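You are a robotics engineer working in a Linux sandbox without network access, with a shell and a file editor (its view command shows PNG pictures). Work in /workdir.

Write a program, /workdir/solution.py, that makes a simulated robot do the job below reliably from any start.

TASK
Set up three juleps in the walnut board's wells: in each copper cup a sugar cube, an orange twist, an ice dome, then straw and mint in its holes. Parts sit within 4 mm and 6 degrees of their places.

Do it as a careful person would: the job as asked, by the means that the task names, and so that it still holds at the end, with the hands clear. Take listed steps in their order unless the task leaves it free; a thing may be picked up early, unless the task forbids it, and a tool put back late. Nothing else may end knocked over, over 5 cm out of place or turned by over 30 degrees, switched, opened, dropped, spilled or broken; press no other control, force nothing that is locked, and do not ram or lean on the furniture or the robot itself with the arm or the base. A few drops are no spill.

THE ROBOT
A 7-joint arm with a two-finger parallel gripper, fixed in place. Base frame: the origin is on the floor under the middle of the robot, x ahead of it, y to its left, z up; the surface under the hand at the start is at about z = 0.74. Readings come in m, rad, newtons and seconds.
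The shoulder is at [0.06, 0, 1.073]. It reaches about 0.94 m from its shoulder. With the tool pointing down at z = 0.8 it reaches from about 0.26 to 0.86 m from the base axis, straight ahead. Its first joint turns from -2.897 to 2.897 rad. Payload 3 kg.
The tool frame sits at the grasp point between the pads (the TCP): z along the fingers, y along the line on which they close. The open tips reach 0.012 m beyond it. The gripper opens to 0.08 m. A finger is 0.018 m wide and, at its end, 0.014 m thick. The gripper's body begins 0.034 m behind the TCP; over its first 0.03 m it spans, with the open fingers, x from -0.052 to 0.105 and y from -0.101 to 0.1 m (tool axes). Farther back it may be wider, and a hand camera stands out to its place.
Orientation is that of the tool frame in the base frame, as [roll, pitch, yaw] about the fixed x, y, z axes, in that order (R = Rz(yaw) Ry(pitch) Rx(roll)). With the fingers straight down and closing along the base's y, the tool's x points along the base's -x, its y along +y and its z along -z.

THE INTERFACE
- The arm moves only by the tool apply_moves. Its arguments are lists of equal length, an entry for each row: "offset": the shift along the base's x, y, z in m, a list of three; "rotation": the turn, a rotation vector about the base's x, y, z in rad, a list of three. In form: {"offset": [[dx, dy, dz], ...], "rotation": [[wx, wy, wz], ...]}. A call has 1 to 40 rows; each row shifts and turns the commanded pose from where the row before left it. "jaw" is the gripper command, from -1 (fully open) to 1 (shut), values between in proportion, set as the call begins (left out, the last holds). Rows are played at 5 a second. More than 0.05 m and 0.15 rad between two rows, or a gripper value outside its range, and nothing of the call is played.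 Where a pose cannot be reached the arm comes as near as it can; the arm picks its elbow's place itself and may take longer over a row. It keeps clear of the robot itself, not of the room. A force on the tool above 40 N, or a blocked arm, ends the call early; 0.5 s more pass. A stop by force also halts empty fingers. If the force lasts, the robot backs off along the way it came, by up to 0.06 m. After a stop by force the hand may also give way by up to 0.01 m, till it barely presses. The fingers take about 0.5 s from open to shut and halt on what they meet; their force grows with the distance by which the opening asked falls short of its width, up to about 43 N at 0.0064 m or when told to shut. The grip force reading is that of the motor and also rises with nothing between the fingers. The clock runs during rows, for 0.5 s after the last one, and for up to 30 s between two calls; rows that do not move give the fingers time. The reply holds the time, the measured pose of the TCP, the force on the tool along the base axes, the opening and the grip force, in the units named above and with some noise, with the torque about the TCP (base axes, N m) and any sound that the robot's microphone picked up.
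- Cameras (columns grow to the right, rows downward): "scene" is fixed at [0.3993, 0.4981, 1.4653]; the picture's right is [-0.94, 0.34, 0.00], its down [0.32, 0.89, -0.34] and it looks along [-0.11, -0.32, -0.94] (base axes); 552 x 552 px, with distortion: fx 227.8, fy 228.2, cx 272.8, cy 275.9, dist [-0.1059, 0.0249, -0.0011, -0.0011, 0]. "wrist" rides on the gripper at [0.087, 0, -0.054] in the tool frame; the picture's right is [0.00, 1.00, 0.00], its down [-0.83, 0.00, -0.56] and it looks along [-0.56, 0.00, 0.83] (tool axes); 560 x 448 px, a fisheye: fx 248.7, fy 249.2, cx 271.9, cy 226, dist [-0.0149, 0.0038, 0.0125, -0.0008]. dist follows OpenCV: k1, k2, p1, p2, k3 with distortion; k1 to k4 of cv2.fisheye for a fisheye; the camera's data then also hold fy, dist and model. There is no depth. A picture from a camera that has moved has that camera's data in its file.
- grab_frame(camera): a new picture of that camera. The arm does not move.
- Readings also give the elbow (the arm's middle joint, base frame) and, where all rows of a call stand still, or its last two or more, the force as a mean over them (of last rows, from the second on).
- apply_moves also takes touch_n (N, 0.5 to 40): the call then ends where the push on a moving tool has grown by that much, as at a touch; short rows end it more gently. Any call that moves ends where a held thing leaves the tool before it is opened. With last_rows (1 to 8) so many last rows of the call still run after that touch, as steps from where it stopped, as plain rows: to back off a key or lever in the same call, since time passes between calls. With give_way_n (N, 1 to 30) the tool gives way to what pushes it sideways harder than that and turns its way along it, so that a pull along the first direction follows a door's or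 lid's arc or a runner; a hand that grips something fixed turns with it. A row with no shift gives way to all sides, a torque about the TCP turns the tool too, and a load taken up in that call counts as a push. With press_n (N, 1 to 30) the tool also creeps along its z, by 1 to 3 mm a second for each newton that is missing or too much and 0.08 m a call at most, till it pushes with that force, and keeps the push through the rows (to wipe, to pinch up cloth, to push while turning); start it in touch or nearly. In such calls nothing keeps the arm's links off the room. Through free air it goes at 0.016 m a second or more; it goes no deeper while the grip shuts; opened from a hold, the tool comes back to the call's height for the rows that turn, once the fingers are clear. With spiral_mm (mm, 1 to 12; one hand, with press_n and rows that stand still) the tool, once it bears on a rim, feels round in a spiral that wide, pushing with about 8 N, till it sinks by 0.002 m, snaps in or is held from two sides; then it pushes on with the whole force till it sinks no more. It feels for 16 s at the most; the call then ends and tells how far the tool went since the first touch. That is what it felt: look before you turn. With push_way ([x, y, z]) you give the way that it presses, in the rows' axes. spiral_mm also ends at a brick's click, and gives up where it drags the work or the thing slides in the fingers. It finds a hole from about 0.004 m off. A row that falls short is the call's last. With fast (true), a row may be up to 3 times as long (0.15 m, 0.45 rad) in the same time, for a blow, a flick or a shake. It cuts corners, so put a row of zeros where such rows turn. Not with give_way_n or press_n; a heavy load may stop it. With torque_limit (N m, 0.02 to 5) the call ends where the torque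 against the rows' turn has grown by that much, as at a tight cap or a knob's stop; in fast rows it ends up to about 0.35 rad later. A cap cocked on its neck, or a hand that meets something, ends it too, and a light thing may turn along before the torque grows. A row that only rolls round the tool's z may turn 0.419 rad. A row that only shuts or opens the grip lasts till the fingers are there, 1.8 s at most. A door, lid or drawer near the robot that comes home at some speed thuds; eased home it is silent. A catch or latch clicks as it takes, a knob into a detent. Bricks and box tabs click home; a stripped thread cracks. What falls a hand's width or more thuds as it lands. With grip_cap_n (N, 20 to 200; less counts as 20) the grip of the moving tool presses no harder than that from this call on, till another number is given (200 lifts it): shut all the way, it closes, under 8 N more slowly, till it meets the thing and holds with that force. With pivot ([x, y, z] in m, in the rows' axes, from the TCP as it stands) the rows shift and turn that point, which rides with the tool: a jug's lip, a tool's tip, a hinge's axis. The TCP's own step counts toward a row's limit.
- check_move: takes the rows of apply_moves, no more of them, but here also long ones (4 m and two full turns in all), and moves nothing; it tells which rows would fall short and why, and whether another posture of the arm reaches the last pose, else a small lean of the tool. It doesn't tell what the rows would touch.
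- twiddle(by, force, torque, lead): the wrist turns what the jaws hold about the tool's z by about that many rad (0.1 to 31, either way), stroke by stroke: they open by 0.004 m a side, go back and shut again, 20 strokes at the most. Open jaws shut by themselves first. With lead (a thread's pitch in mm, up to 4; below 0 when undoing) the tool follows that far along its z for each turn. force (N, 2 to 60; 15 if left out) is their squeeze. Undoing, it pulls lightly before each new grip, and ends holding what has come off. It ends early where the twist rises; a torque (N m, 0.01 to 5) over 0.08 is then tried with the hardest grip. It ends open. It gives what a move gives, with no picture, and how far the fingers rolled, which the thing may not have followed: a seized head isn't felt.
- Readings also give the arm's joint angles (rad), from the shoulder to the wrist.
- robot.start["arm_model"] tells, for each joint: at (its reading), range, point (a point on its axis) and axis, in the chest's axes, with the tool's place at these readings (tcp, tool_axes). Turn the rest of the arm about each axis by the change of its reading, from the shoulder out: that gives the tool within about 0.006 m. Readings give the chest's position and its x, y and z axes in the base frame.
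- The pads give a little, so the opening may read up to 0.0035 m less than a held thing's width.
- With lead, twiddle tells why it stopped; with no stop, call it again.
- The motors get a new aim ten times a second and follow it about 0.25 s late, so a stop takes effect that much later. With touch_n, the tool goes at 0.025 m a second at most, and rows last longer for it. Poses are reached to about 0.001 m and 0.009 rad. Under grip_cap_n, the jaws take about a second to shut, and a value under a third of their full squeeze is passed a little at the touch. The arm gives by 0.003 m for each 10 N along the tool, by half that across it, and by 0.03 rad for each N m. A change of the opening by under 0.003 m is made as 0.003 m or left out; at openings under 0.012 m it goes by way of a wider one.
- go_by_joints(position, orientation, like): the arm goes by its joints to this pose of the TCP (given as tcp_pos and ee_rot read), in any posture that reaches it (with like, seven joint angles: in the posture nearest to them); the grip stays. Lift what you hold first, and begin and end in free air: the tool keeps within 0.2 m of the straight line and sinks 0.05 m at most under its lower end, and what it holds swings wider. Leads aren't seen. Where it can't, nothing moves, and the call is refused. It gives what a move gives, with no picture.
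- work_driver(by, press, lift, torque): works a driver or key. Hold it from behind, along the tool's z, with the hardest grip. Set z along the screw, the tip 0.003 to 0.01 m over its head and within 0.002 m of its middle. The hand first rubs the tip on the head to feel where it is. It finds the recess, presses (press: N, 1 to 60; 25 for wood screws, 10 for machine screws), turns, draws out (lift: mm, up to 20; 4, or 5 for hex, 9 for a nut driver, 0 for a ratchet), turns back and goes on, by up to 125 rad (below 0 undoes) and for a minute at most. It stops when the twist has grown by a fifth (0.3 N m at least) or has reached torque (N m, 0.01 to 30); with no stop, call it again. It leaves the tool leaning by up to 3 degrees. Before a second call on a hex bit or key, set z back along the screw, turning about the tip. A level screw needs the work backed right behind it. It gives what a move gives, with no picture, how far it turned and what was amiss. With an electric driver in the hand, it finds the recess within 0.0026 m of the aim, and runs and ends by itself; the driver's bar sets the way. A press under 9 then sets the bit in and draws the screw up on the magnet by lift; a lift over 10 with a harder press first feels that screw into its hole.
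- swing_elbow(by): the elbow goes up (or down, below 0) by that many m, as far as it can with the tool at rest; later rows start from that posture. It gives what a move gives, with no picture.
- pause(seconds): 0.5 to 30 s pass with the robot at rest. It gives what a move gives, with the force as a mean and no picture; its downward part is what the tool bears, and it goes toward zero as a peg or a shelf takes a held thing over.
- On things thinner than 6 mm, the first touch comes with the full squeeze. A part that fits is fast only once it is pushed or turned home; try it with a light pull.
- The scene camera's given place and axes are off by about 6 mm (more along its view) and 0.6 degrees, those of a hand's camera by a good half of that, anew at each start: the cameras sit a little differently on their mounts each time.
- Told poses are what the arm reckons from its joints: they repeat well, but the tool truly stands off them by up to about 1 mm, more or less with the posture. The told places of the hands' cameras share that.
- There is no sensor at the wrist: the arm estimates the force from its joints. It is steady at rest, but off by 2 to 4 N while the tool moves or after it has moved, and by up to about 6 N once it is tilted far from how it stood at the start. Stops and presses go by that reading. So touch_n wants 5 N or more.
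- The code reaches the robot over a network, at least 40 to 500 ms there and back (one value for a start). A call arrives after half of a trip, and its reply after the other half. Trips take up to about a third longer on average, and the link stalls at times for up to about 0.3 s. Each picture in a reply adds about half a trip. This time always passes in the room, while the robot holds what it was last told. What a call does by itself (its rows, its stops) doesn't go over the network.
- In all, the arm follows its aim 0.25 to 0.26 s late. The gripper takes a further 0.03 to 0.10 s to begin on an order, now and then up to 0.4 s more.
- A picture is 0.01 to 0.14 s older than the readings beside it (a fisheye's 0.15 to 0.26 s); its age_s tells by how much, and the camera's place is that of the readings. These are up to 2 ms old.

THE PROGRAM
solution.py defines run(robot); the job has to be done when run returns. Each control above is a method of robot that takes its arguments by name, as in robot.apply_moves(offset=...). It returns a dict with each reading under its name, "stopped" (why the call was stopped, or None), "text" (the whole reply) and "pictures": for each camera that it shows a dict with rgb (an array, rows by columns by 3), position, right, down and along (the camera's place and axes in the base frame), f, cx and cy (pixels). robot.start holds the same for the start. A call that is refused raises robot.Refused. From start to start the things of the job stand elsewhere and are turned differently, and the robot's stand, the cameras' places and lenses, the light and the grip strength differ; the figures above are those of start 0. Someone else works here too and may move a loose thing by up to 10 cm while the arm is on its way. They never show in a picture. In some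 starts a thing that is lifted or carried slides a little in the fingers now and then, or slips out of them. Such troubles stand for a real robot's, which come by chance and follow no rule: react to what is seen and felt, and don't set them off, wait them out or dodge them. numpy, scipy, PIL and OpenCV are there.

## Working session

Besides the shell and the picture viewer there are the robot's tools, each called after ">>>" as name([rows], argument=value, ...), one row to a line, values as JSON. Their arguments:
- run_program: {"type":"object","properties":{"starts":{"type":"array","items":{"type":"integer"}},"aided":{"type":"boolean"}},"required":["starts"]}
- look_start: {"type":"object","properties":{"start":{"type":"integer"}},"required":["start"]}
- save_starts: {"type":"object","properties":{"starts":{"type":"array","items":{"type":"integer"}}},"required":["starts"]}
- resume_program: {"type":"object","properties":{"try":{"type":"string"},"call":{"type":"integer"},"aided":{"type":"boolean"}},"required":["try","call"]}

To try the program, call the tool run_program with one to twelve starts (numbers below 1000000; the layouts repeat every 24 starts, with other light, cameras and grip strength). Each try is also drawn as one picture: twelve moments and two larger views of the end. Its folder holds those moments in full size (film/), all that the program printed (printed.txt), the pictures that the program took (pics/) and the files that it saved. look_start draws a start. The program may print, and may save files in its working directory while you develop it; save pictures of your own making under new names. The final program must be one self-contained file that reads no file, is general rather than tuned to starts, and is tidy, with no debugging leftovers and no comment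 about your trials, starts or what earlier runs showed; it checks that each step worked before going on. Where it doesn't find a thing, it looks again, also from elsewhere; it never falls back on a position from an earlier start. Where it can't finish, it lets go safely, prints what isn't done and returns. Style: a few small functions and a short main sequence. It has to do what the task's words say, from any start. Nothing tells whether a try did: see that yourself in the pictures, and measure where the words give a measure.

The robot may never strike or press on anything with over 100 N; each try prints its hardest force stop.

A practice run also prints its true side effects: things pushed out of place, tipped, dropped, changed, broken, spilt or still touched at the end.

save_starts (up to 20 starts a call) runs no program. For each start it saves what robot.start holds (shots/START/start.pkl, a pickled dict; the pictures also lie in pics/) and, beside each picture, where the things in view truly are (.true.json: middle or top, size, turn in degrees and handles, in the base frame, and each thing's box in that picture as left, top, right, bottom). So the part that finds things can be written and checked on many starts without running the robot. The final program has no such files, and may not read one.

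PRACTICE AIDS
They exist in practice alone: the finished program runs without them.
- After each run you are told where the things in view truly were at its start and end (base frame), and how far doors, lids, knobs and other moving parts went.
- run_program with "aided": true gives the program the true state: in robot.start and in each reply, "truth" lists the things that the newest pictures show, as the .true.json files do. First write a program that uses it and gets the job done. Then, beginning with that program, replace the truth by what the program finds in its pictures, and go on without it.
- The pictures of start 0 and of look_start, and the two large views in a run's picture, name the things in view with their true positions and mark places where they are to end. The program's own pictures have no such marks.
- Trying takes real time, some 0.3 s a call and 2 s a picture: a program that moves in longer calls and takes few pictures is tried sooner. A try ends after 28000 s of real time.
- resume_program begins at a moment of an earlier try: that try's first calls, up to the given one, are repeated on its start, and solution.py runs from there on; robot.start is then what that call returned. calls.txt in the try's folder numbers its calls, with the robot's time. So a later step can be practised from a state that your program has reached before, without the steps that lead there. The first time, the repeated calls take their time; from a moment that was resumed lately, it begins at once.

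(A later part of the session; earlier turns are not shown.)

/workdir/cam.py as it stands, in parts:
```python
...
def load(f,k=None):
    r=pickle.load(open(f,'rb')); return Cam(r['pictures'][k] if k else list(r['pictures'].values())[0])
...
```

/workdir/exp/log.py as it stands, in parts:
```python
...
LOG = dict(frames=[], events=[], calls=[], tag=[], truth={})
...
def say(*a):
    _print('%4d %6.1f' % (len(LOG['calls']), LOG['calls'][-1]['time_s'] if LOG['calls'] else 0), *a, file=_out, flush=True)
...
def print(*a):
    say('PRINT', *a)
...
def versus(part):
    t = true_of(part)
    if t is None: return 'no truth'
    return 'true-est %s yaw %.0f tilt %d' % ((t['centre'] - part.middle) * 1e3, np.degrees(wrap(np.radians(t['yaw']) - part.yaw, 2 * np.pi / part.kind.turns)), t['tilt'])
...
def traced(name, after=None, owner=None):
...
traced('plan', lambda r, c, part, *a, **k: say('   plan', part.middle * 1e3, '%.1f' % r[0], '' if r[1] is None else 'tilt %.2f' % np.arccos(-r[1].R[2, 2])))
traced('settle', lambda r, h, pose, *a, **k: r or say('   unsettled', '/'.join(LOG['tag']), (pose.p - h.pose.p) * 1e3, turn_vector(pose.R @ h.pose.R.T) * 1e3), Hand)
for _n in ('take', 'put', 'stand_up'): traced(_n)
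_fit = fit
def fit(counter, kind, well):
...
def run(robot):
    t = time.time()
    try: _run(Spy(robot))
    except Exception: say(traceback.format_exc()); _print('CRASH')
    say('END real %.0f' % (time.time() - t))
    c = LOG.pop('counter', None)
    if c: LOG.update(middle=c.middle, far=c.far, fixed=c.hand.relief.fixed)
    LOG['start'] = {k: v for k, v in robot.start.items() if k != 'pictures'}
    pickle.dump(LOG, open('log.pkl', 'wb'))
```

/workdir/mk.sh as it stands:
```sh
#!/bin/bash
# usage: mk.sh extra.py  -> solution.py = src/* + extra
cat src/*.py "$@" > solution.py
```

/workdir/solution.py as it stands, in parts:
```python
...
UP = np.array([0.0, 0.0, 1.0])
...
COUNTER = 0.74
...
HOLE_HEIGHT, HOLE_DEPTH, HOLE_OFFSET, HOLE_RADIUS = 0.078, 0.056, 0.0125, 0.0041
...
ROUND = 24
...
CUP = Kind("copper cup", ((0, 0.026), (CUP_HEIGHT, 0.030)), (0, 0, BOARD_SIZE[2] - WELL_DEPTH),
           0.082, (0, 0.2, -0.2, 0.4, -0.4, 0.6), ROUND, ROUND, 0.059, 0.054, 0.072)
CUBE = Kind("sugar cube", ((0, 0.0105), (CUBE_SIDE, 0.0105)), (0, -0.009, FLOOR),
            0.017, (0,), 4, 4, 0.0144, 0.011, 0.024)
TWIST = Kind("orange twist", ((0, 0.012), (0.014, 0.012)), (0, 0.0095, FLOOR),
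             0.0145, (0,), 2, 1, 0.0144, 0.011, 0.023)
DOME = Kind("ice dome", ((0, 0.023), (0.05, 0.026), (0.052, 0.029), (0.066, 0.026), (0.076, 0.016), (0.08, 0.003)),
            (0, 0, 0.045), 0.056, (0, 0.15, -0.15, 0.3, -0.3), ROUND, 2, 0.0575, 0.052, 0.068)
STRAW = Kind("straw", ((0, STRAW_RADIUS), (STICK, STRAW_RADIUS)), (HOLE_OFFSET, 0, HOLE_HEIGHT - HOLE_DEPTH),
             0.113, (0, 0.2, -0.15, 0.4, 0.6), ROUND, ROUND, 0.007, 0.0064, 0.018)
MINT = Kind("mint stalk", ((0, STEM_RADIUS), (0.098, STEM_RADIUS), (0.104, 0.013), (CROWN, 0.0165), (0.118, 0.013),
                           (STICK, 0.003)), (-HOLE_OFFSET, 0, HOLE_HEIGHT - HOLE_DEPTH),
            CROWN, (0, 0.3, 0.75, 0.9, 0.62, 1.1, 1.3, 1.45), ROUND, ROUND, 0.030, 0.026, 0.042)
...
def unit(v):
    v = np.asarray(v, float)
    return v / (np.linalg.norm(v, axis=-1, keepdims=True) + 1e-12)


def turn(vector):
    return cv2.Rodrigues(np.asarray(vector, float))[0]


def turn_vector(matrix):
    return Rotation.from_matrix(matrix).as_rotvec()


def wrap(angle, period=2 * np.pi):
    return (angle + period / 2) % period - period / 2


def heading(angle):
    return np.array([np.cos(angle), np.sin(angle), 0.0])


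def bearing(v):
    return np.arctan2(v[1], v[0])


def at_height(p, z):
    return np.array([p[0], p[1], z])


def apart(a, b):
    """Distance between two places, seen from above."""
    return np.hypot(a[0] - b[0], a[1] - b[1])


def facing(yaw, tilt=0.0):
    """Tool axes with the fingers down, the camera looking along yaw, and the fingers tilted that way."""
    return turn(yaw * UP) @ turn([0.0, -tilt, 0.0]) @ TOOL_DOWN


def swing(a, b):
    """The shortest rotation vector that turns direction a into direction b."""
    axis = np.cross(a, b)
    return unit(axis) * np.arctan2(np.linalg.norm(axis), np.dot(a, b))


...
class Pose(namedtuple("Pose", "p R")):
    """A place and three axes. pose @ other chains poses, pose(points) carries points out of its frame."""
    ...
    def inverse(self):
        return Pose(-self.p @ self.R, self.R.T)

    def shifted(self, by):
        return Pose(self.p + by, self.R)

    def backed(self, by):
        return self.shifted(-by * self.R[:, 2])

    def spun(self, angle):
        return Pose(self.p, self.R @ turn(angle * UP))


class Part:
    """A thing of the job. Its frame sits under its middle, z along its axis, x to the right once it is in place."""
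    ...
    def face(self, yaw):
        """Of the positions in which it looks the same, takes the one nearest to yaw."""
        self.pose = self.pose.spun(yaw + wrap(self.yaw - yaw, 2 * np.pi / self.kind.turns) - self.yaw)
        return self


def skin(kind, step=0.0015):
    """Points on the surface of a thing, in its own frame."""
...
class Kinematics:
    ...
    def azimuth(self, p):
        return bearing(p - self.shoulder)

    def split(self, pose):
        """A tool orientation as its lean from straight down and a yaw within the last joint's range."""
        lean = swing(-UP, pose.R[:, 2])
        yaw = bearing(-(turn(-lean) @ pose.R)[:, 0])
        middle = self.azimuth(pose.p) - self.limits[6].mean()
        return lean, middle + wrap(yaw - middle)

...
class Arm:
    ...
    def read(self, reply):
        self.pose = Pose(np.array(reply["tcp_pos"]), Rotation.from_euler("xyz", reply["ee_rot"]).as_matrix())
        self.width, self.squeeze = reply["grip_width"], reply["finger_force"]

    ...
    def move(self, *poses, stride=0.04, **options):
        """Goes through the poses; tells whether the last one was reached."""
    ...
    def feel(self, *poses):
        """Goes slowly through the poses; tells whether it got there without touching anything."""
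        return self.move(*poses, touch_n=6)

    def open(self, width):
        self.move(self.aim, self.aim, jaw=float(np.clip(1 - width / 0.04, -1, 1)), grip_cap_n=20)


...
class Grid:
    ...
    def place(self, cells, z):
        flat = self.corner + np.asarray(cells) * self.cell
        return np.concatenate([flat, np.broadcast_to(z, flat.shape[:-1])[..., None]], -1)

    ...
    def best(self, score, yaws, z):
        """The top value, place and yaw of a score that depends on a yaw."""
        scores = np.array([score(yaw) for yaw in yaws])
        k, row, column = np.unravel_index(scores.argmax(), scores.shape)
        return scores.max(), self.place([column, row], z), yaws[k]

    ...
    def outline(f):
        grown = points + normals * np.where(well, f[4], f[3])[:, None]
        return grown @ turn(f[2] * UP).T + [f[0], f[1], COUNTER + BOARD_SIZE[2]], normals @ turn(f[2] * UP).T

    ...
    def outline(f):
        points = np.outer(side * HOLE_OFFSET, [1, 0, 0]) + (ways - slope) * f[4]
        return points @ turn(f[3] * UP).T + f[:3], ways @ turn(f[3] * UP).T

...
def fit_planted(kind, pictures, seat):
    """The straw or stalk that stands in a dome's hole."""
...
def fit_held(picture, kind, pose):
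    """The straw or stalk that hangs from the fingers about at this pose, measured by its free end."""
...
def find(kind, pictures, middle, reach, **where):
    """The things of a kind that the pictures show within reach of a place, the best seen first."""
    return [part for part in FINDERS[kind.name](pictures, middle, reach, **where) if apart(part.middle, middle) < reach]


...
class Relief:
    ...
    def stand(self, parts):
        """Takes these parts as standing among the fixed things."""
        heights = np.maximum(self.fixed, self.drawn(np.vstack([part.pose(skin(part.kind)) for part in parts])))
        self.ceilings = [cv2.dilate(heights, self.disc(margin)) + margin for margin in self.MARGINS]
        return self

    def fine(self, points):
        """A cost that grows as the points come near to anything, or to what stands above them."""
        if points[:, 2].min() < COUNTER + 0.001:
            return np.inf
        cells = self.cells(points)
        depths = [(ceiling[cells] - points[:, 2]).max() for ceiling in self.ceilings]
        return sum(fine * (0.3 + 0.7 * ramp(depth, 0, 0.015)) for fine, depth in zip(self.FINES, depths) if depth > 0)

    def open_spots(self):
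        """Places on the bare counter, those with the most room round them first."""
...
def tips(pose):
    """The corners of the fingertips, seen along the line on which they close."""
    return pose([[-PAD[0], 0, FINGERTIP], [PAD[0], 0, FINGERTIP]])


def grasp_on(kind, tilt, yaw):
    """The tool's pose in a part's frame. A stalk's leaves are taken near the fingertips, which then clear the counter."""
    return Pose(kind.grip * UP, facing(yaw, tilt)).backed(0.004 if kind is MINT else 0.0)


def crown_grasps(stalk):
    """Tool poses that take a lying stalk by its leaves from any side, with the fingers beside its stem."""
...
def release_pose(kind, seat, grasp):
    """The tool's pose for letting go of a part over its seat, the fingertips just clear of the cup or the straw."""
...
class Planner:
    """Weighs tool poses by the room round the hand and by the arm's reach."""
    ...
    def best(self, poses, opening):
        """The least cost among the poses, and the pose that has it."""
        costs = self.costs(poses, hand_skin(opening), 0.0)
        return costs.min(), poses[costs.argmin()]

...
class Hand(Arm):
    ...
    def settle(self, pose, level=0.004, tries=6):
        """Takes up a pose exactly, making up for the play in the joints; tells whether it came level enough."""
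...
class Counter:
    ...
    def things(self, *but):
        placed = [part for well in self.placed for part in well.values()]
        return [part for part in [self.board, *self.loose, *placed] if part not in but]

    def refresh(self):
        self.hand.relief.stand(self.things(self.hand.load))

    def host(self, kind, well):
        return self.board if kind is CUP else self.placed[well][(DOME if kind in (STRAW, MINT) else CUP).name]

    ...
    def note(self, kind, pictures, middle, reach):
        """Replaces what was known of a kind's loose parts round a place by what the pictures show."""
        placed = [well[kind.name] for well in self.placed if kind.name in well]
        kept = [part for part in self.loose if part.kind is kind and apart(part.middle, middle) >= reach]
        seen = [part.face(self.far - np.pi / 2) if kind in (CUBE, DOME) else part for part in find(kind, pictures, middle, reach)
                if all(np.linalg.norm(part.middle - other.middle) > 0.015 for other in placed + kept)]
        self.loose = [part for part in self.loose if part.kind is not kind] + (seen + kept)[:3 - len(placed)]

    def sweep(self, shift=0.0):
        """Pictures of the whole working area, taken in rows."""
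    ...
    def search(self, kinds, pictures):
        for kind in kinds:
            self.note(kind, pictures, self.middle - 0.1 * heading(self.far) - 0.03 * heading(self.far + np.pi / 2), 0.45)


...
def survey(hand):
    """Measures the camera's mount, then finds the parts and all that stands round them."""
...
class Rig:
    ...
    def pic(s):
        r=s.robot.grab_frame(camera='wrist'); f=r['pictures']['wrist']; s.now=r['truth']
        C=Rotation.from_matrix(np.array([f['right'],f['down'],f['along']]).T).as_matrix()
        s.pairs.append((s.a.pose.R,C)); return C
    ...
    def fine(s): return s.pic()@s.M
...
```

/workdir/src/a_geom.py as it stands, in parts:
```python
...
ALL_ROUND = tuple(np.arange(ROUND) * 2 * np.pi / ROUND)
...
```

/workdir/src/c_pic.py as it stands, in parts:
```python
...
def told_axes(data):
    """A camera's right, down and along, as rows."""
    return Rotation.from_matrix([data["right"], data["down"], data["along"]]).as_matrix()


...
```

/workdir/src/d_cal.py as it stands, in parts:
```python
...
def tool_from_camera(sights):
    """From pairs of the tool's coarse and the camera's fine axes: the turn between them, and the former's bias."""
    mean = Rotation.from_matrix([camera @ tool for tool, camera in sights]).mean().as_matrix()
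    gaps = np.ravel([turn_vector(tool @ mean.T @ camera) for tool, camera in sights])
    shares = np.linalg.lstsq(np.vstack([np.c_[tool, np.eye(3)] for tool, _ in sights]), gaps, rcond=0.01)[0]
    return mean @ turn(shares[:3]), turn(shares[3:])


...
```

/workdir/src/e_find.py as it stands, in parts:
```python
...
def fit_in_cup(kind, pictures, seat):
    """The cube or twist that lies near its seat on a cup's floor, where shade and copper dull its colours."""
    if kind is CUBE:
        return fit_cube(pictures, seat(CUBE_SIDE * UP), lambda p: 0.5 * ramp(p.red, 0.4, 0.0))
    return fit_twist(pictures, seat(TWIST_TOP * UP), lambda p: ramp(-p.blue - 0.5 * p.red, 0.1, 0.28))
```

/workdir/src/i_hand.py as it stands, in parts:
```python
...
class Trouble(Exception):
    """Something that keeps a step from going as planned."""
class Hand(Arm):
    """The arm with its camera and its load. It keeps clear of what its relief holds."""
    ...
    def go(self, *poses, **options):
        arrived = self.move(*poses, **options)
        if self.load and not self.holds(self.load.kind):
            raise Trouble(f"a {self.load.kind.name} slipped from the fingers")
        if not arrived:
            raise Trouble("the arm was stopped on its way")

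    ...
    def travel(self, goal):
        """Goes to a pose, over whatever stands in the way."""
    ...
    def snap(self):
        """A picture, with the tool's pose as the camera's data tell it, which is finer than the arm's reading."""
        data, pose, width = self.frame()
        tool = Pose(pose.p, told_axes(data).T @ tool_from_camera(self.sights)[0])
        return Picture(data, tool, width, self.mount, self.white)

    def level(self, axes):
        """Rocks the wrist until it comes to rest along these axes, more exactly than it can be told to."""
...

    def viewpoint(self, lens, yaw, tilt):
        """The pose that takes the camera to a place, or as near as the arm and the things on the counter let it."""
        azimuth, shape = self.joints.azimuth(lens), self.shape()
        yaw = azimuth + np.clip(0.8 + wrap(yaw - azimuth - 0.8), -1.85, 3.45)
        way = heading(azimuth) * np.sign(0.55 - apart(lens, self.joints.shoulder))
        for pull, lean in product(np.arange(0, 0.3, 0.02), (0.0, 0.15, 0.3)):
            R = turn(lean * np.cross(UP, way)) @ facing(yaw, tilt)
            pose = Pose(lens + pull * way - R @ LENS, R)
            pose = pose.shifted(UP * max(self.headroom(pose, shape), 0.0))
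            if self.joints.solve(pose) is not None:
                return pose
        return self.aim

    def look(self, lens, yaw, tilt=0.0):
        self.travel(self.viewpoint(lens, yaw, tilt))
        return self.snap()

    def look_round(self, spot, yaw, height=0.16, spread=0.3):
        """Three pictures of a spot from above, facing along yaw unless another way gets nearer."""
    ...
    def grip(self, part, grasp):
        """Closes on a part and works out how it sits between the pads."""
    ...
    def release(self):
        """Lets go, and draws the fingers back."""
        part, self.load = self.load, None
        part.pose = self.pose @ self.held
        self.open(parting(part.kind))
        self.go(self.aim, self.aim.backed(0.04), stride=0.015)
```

```bash
cd /workdir && grep -n "def settle" -A22 old/src_v1/i_hand.py; cat exp/h.py exp/m4.py; cat t13.py; ls runs | tail -20; ls runs/028_start48 | head
```

```text
51:    def settle(self, pose, level=0.004, tries=6):
52-        """Takes up a pose exactly, making up for the play in the joints; tells whether it came level enough."""
53-        for _ in range(tries):
54-            shift, spin = pose.p - self.pose.p, turn_vector(pose.R @ self.pose.R.T)
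55-            if np.abs(shift).max() < 0.0005 and np.hypot(*spin[:2]) < level and abs(spin[2]) < 0.01:
56-                return True
57-            self.go(Pose(self.aim.p + 0.7 * shift, turn(0.7 * spin) @ self.aim.R))
58-        return False
59-
60-    def frame(self):
61-        self.go(self.aim, self.aim)
62-        return self.robot.grab_frame(camera="wrist")["pictures"]["wrist"], self.pose, self.width
63-
64-    def snap(self):
65-        return Picture(*self.frame(), self.mount, self.white)
66-
67-    def aim_lens(self, lens, yaw, tilt=0.0):
68-        """Takes the camera to a place, or as near as the arm and the things on the counter let it."""
69-        azimuth, shape = self.joints.azimuth(lens), self.shape()
70-        yaw = azimuth + np.clip(0.8 + wrap(yaw - azimuth - 0.8), -1.85, 3.45)
71-        way = heading(azimuth) * np.sign(0.55 - apart(lens, self.joints.shoulder))
72-        for pull, lean in product(np.arange(0, 0.3, 0.02), (0.0, 0.15, 0.3)):
73-            R = turn(lean * np.cross(UP, way)) @ facing(yaw, tilt)

import pickle
np.set_printoptions(linewidth=200,suppress=True,precision=1)
MODEL={'at': [-0.09425, -0.4304, -0.02548, 2.53771, -0.01169, 1.03481, -0.11153], 'range': [[-2.86234, 2.86234], [-1.72788, 1.72788], [-2.86234, 2.86234], [0.10472, 3.03687], [-2.86234, 2.86234], [-0.57596, 3.12414], [-3.64774, 2.07694]], 'point': [[0.06, 0.0, 0.0], [0.06, 0.0, 0.0], [-0.0713, 0.0124, 0.2872], [0.0031, 0.0033, 0.3216], [0.3729, -0.039, 0.1962], [0.3729, -0.039, 0.1962], [0.4603, -0.0487, 0.0891]], 'axis': [[0.0, 0.0, 1.0], [0.094, 0.9956, 0.0], [-0.4154, 0.0392, 0.9088], [0.1171, 0.9931, 0.0107], [0.8541, -0.0952, -0.5113], [0.1112, 0.9938, 0.0006], [-0.0006, 0.0006, -1.0]], 'slides': [False, False, False, False, False, False, False], 'tcp': [0.4603, -0.0487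, -0.0109], 'tool_axes': [[-1.0, -0.0001, 0.0006], [-0.0001, 1.0, 0.0006], [-0.0006, 0.0006, -1.0]]}
def resumed(robot):
    keep=robot.start['ee_rot']; robot.start['arm_model']=MODEL; robot.start['ee_rot']=[3.141,0,-3.141]
    h=Hand(robot); robot.start['ee_rot']=keep; h.read(robot.start); h.aim=h.pose
    return h
def truth_near(robot,name,p):
    T=[t for t in robot.grab_frame(camera='wrist')['truth'] if name in t['name'] and apart(t['centre'],p)<0.03]
    return T[0] if T else None
def run(robot):
    h=resumed(robot); h.open(0.045); h.move(Pose(at_height(h.aim.p,1.05),h.aim.R))
    h.mount=np.array([-0.0009,-0.002,0.0044,-0.0028,-0.0006,-0.0028]); h.white=np.array([238.,209,186])
    seat=Pose(np.array([0.5598,0.2187,0.819]),turn(np.radians(-88)*UP)); S=seat.inverse()
    def tr(tag):
        t=truth_near(robot,'mint',seat.p); print('   ',tag,t and (S(t['centre'])[:2]*1e3,t['tilt'],t['yaw']))
    def see():
        h.open(0.06)
        M=fit_planted(MINT,[h.look(seat.p+0.205*UP-0.1*heading(y),y,0.3) for y in (-0.8,0.75,2.3)],seat.p)
        print('    seen foot',S(M.foot)[:2]*1e3,'mouth',S(M.pose(0.056*UP))[:2]*1e3,'tilt %.1f q %.2f'%(np.degrees(np.arccos(M.way[2])),M.quality)); return M
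    M=see()
    for foot,mouth,dz in TRIALS:
        if M.quality<0.6: break
        print(foot,mouth,dz)
        g=grasp_on(MINT,0,np.pi/2-M.yaw); G=M.pose@g
        h.open(0.042); h.move(Pose(at_height(h.aim.p,1.0),h.aim.R),G.backed(0.06)); h.move(G.backed(0.01)); h.move(G); h.move(G)
        h.grip(M,g)
        f=seat(np.r_[foot,0]*1e-3); way=unit(seat(np.r_[mouth,56]*1e-3)-f); now=h.pose@h.held
        goal=Pose(f,turn(swing(now.R[:,2],way))@now.R)@h.held.inverse()
        h.move(h.aim.shifted(0.003*UP)); h.move(goal.shifted(0.003*UP),stride=0.004); h.move(h.aim)
        h.move(h.aim.shifted(f+dz*1e-3*UP-(h.pose@h.held).p)); h.move(h.aim)
        now=h.pose@h.held; print('    est foot',S(now.p)*1e3,'mouth',S(now(0.056*UP))[:2]*1e3,'w %.1f f %.1f'%(h.width*1e3,h.squeeze)); tr('held')
        h.load=None; h.open(0.042); tr('open'); h.move(h.aim.backed(0.05),stride=0.015); robot.pause(seconds=3); M=see(); tr('end')
TRIALS=[((0,0),(-2.3,0),0),((0,0),(0,2.3),0),((0,0),(0,-2.3),0),((0,0),(2.3,0),0),((-1.2,0),(-2.3,0),0),((0,1.2),(0,2.3),0),((0,-1.2),(0,-2.3),0),((0,0),(0,0),0),((0,0),(0,0),-1),((0,0),(0,0),1)]
from dev import *
import os
def scene(s):
    f=f'/workdir/data/scene{s}.pkl'
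    if os.path.exists(f): d=pickle.load(open(f,'rb'))
    else:
        P,d0=loadset(s); o,n=d0['o'],d0['n']; mid=o-0.1*heading(n)-0.03*heading(n+np.pi/2)
        parts=[(k.name,f.pose.p,f.pose.R) for k in KINDS for f in find(k,P[7:],mid,0.45)[:3]]
        d=dict(o=o,n=n,parts=parts,points=surfaces(P[7:]),start={k:v for k,v in d0['start'].items() if k!='pictures'}); pickle.dump(d,open(f,'wb'))
    parts=[]
    for name,p,R in d['parts']:
        q=Part([k for k in KINDS if k.name==name][0],p); q.pose=Pose(p,R); parts.append(q)
    return d,parts
if __name__=='__main__':
  for s in map(int,sys.argv[1:]):
    d,parts=scene(s); o,n=d['o'],d['n']; K=Kinematics(d['start']); t=time.time()
    rel=Relief(with_cards(d['points'],o,heading(n)),parts,o); pl=Planner(K,rel)
    board=parts[0].face(n-np.pi/2); loose=parts[1:]; placed=[]; J=[{} for _ in range(3)]; print(s)
    if abs(wrap(board.yaw-n+np.pi/2))>1.05: board.face(n)
    for kind,ks in [(k,(2,1,0)) for k in KINDS[1:5]]+[(kd,(k,)) for k in (2,1,0) for kd in (STRAW,MINT)]:
        txt=''
        for k in ks:
            host={CUP.name:board,STRAW.name:J[k].get(DOME.name),MINT.name:J[k].get(DOME.name)}.get(kind.name) or J[k][CUP.name]
            seat=host.pose@Pose(np.array(kind.seat)+(kind is CUP)*np.array([(k-1)*WELL_PITCH,0,0]),np.eye(3))
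            opts=[]
            for p in loose:
                if p.kind is kind:
                    if kind.turns in(2,4): p.face(n-np.pi/2)
                    others=[board]+[q for q in loose+placed if q is not p]
                    opts.append((*pl.grasp(p,seat,others,[q for q in others if q is not host or kind in (CUP,STRAW,MINT)]),p))
            if not opts: continue
            c,g,spin,p=min(opts,key=lambda x:x[0]); loose.remove(p)
            if g is None:
                txt+=' | NONE at %s'%np.round([(p.middle-o)@heading(n+np.pi/2),(p.middle-o)@heading(n)],2)
                if kind is MINT:
                    rel.stand([board]+loose+placed); c,a=pl.best(crown_grasps(p),0.042); txt+=' crown %.1f yaw %.0f lean %.2f'%(c,np.degrees(wrap(K.split(a)[1]-n)),np.linalg.norm(K.split(a)[0]))
                    txt+=' puts '+str([round(float(pl.best([release_pose(kind,seat,grasp_on(kind,gr,y)) for y in np.arange(24)*np.pi/12],parting(kind))[0]),1) for gr in kind.tilts])
            else:
                a=p.pose@g; b=seat.spun(spin)@g
                txt+=' | %.1f tilt %.2f pick yaw %.0f put yaw %.0f'%(c,np.arccos(-g.R[2,2])*-np.sign(g.R[2,0]),np.degrees(wrap(K.split(a)[1]-n)),np.degrees(wrap(K.split(b)[1]-board.yaw-np.pi/2)))
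            p.pose=seat; placed.append(p); J[k][kind.name]=p
        print('  %-12s'%kind.name,txt)
    print('  %.0fs'%(time.time()-t))
028_start48
029_start48
030_start48
031_start48
032_start48
033_start11
033_start17
033_start8
034_start48
035_start17
036_start1
036_start2
036_start48
036_start5
037_start1
037_start11
037_start2
037_start48
038_start29
038_start48
calls.txt
film
film.png
log.pkl
log.txt
pics
printed.txt
solution.py
```

```bash
cd /workdir && python - <<'EOF'
import re
s=open('src/i_hand.py').read()
s=s.replace('''    def viewpoint(self, lens, yaw, tilt):''','''    def settle(self, goal, slack=0.0004):
        """Nudges the load until its foot stands over the goal's, making up for the play in the joints."""
        for allowed in np.linspace(slack, 2 * slack, 16):
            miss = goal.p - (self.pose @ self.held).p
            if np.hypot(*miss[:2]) < allowed:
                return
            self.go(self.aim.shifted(np.clip(0.8 * miss, -0.002, 0.002) * [1, 1, 0]))

    def viewpoint(self, lens, yaw, tilt):''')
open('src/i_hand.py','w').write(s)
EOF
cat > src/k_job.py <<'EOF'


# ------------------------------------------------------------------ taking a part

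def plan(counter, part, seat, host=None):
    """The cost of taking a part to a seat, the grasp, and the turn of the seat that goes with it."""
    open_host = host if part.kind in (CUBE, TWIST, DOME) else None
    result = Planner(counter.hand.joints, counter.hand.relief).grasp(
        part, seat, counter.things(part), counter.things(part, open_host))
    counter.refresh()
    return result


def choose(counter, poses, part):
    """The cost of the best of the tool's poses at a part, and that pose."""
    hand = counter.hand
    result = Planner(hand.joints, hand.relief.stand(counter.things(part))).best(poses, part.kind.opening)
    counter.refresh()
    return result


def look_closely(counter, part, yaw):
    """Measures a loose part from near by; raises Trouble if it isn't where it was."""
    hand, kind = counter.hand, part.kind
    hand.open(max(kind.opening, 0.05))
    pictures = hand.look_round(part.middle + 0.04 * UP * (kind in (CUP, DOME, STRAW)), yaw, 0.2 if kind is MINT else 0.16)
    seen = [other for other in find(kind, pictures, part.middle, 0.02)
            if np.linalg.norm(other.middle - part.middle) < 0.006 and other.way @ part.way > 0.99]
    if not seen:
        counter.note(kind, hand.look_round(at_height(part.middle, COUNTER), yaw, 0.28), part.middle, 0.16)
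        raise Trouble(f"a {kind.name} has been moved")
    spin = turn_vector(seen[0].pose.R.T @ part.pose.R)[2]
    part.pose = seen[0].pose.spun(spin - wrap(spin, 2 * np.pi / kind.turns) * (kind.turns != ROUND))


def take(counter, part, grasp):
    hand, goal = counter.hand, part.pose @ grasp
    hand.open(part.kind.opening)
    hand.travel(goal.backed(0.04))
    hand.snap()
    hand.go(goal, touch_n=6)
    hand.grip(part, grasp)
    counter.refresh()


def fetch(counter, part, grasp):
    """Looks at a loose part, grips it and lifts it."""
    hand = counter.hand
    look_closely(counter, part, hand.joints.split(part.pose @ grasp)[1])
    take(counter, part, grasp)
    hand.go(hand.aim.shifted(0.05 * UP), stride=0.02)
    hand.snap()


def lay_out(counter, stalk, seat):
    """Lays a stalk that is hard to get at on the bare counter, so that it can be taken from there to its seat."""
    hand = counter.hand
    cost, pose = choose(counter, crown_grasps(stalk), stalk)
    if cost == np.inf:
        raise Trouble("a mint stalk is out of reach")
    grasp = stalk.pose.inverse() @ pose
    for spot, yaw in product(hand.relief.open_spots()[:12], ALL_ROUND[::3]):
        way = unit(heading(yaw) + 0.11 * UP)
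        laid = Part(MINT, spot)
        laid.pose = Pose(spot + 0.003 * UP - 0.07 * heading(yaw),
                         turn(swing(unit(at_height(stalk.way, 0.0)), heading(yaw))) @ turn(swing(stalk.way, unit(unit(at_height(stalk.way, 0.0)) + 0.11 * UP))) @ stalk.pose.R)
        if (hand.relief.fine(laid.pose(skin(MINT, 0.004)) + 0.005 * UP) < 0.1
                and choose(counter, [laid.pose @ grasp], stalk)[0] < 1.0 and plan(counter, laid, seat)[0] < 1.2):
            break
    else:
        raise Trouble("there is no room to lay a mint stalk out")
    fetch(counter, stalk, grasp)
    goal = laid.pose @ hand.held.inverse()
    goal = goal.shifted(UP * max(COUNTER + 0.003 - tips(goal)[:, 2].min(), 0.002))
    hand.travel(goal.shifted(0.03 * UP))
    hand.snap()
    hand.feel(goal)
    hand.release()
    counter.note(MINT, hand.look_round(stalk.middle, hand.joints.split(hand.aim)[1], 0.22), stalk.middle, 0.06)
    counter.refresh()


# ------------------------------------------------------------------ putting a part in its place

def over(hand, seat, height):
    """The tool's pose that holds its load this high over where it is let go."""
    return release_pose(hand.load.kind, seat, hand.held.inverse()).shifted(height * UP)


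def set_in(hand, seat):
    """Lowers a cup into its well, or a dome into its cup."""
    height = 0.014 if hand.load.kind is CUP else 0.048
    hand.travel(over(hand, seat, height + 0.012))
    hand.snap()
    hand.go(over(hand, seat, height))
    hand.settle(seat)
    hand.feel(hand.aim.shifted(-height * UP))
    hand.snap()
    if hand.pose.p[2] - over(hand, seat, 0.0).p[2] > 0.004:
        raise Trouble(f"a {hand.load.kind.name} caught on a rim")


def drop_in(hand, seat):
    """Holds a cube or twist just over its cup, so level that it won't tumble as it lands."""
    hand.travel(over(hand, seat, 0.02))
    hand.snap()
    hand.go(over(hand, seat, 0.009))
    hand.level(over(hand, seat, 0.0).R)
    hand.feel(hand.aim.shifted(over(hand, seat, 0.0).p - hand.pose.p))
    hand.snap()


def thread_in(hand, seat):
    """Feeds a straw or stalk into its hole, having measured how it hangs from the fingers."""
    kind = hand.load.kind
    for attempt in range(4):
        height = seat.p[2] + HOLE_DEPTH + 0.008 - (over(hand, seat, 0.0) @ hand.held).p[2]
        hand.travel(over(hand, seat, height + 0.01))
        for _ in range(2):
            stick = fit_held(hand.snap(), kind, hand.pose @ hand.held)
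            if stick.quality < 0.6:
                raise Trouble(f"a {kind.name} doesn't hang as it should")
            hand.held = hand.pose.inverse() @ stick.pose
            seat = Pose(seat.p, turn(swing(stick.way, UP)) @ stick.pose.R)
            hand.go(over(hand, seat, height))
        hand.settle(seat)
        hand.snap()
        hand.feel(hand.aim.shifted(-height * UP))
        hand.snap()
        if hand.pose.p[2] - over(hand, seat, 0.0).p[2] < 0.008:
            return
        hand.held = hand.held.shifted((seat.p[2] + HOLE_DEPTH - (hand.pose @ hand.held).p[2]) * hand.held.R[:, 2])
        hand.go(hand.aim.shifted(0.018 * UP))
    raise Trouble(f"a {kind.name} doesn't find its hole")


def stand_up(counter, stalk, seat, side):
    """Takes a stalk by its leaves, and leans it from the middle of its hole's floor on one flat wall."""
    hand = counter.hand
    sides = [stalk.pose @ grasp_on(MINT, 0.0, bearing(seat.R[:, 0]) - stalk.yaw + yaw) for yaw in (0.0, np.pi)]
    cost, pose = choose(counter, sides, stalk)
    if cost == np.inf:
        raise Trouble("there is no room to stand a mint stalk up")
    take(counter, stalk, stalk.pose.inverse() @ pose)
    now = hand.pose @ hand.held
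    goal = Pose(seat.p, turn(swing(now.R[:, 2], unit(seat.R @ (HOLE_DEPTH * UP + 0.0023 * heading(side))))) @ now.R)
    hand.go(hand.aim.shifted(0.003 * UP), (goal @ hand.held.inverse()).shifted(0.003 * UP), stride=0.004)
    hand.settle(goal)
    hand.go(hand.aim.shifted(UP * (seat.p[2] - (hand.pose @ hand.held).p[2])))
    hand.snap()
    hand.release()


def inspect(counter, kind, well):
    """The part as it stands at its seat, or None."""
    hand, seat = counter.hand, counter.seat(kind, well)
    hand.open(max(hand.width, 0.06))
    if kind in (STRAW, MINT):
        yaws = counter.board.yaw + np.array([0.25, 0.75, 1.25, 1.75]) * np.pi
        yaws = sorted(yaws, key=lambda yaw: wrap(yaw - hand.joints.azimuth(seat.p) - 0.8))
        stick = fit_planted(kind, [hand.look(seat.p + 0.195 * UP - 0.1 * heading(yaw), yaw, 0.3) for yaw in yaws], seat.p)
        return stick if stick.quality > 0.6 else None
    if kind in (CUBE, TWIST):
        floor = counter.host(kind, well).pose(0.015 * UP)
        return fit_in_cup(kind, hand.look_round(floor, counter.board.yaw + np.pi / 2, 0.14, 0.06), seat)
    pictures = hand.look_round(seat(kind.outline[-1][0] * UP), hand.joints.split(hand.aim)[1], 0.14)
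    return next(iter(find(kind, pictures, seat.p, 0.025, floor=seat.p[2])), None)


def error(part, seat):
    """How far a part is from its seat, as a share of the 4 mm and 6 degrees that are allowed."""
    turned = 0.0 if part.kind.turns == ROUND else wrap(part.yaw - bearing(seat.R[:, 0]), 2 * np.pi / part.kind.turns)
    return max(apart(part.foot, seat.p) / 0.004, apart(part.middle, seat.p) / 0.004,
               np.hypot(turned, np.arccos(min(part.way[2], 1.0))) / np.radians(6))


def bring(counter, kind, well):
    """Takes the handiest loose part of a kind to its seat at a well."""
    hand, seat = counter.hand, counter.seat(kind, well)
    plans = [(*plan(counter, part, seat, counter.host(kind, well)), part) for part in counter.loose if part.kind is kind]
    if not plans:
        counter.search([kind], counter.sweep(-0.03))
        raise Trouble(f"a {kind.name} had to be looked for")
    cost, grasp, spin, part = min(plans, key=lambda option: option[0])
    if kind is MINT and cost > 3.5:
        lay_out(counter, min((option[3] for option in plans), key=lambda stalk: choose(counter, crown_grasps(stalk), stalk)[0]), seat)
        return
    if grasp is None:
        raise Trouble(f"a {kind.name} is out of reach")
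    fetch(counter, part, grasp)
    (set_in if kind in (CUP, DOME) else drop_in if kind in (CUBE, TWIST) else thread_in)(hand, seat.spun(spin))
    hand.release()
    counter.loose.remove(part)
    part.pose = seat
    counter.placed[well][kind.name] = part
    counter.refresh()


def check(counter, kind, well):
    """Looks at a part that has been put in, and sets it right; tells whether it is in its place."""
    part, seat = counter.placed[well][kind.name], counter.seat(kind, well)
    for attempt in range(10):
        seen = inspect(counter, kind, well)
        if not seen:
            return False
        if kind is not TWIST:
            part.pose = seen.face(counter.board.yaw).pose if kind is DOME else seen.pose
        counter.refresh()
        if kind is not MINT or error(seen, seat) < (0.83 if attempt < 6 else 0.96):
            return error(seen, seat) < 1.0
        stand_up(counter, part, seat, (np.pi, -np.pi / 2, np.pi / 2)[attempt % 3])
    return False


def recover(counter, kind):
    hand = counter.hand
    if hand.load:
        part, hand.load = hand.load, None
        hand.snap()
        hand.open(0.08)
        hand.move(hand.aim.backed(0.04))
        counter.note(kind, hand.look_round(at_height(hand.pose.p, COUNTER), hand.joints.split(hand.aim)[1], 0.3), hand.pose.p, 0.2)
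    counter.refresh()


def fit(counter, kind, well):
    """Brings a part of a kind to its place at a well; tells whether it is there."""
    for _ in range(6):
        try:
            if kind.name not in counter.placed[well]:
                bring(counter, kind, well)
            if kind.name in counter.placed[well]:
                return check(counter, kind, well)
        except Trouble as trouble:
            print(trouble)
            recover(counter, kind)
    return False


def run(robot):
    hand = Hand(robot)
    counter = survey(hand)
    steps = list(product((CUP, CUBE, TWIST, DOME), (2, 1, 0))) + [(kind, well) for well in (2, 1, 0) for kind in (STRAW, MINT)]
    for kind, well in steps:
        try:
            if not fit(counter, kind, well):
                print(f"not done: the {kind.name} of julep {well + 1}")
        except KeyError:
            print("no host")
    hand.travel(Pose(at_height(counter.board.foot, 1.1), facing(counter.far)))
    hand.snap()
EOF
python - <<'EOF'
s=open('/workdir/exp/log.py').read()
a=s.index("traced('settle'"); b=s.index("_fit = fit")
s=s[:a]+'''def _level(r, h, axes): say('   level', (h.pose.R[:, 2] - axes[:, 2]) * 1e3, (told_axes(LOG['frames'][-1]['cam']).T @ tool_from_camera(h.sights)[0])[:, 2] * 1e3 - axes[:, 2] * 1e3)
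traced('level', _level, Hand)
traced('settle', lambda r, h, goal, *a: say('   settle', (goal.p - (h.pose @ h.held).p)[:2] * 1e3), Hand)
traced('pinch_lightly', lambda r, h, *a: say('   pinch', r, h.width, h.squeeze), Hand)
traced('grip', None, Hand)
traced('fit_held', lambda r, pic, kind, pose: say('   fit_held q %.2f' % r.quality, 'moved', (r.foot - pose.p) @ pic.tool.R * 1e3, versus(r)))
traced('lay_out', lambda r, *a: say('   laid out'))
for _n in ('take', 'fetch', 'set_in', 'drop_in', 'thread_in', 'stand_up', 'recover'): traced(_n)
'''+s[b:]
s=s.replace("    LOG['start'] =","    LOG['sights'] = c and c.hand.sights\n    LOG['start'] =")
open('/workdir/exp/log.py','w').write(s)
EOF
./mk.sh exp/log.py && python -c "
import ast;ast.parse(open('solution.py').read())" && python -m pyflakes solution.py 2>&1 | head
```

```text
python3.13: No module named pyflakes
```

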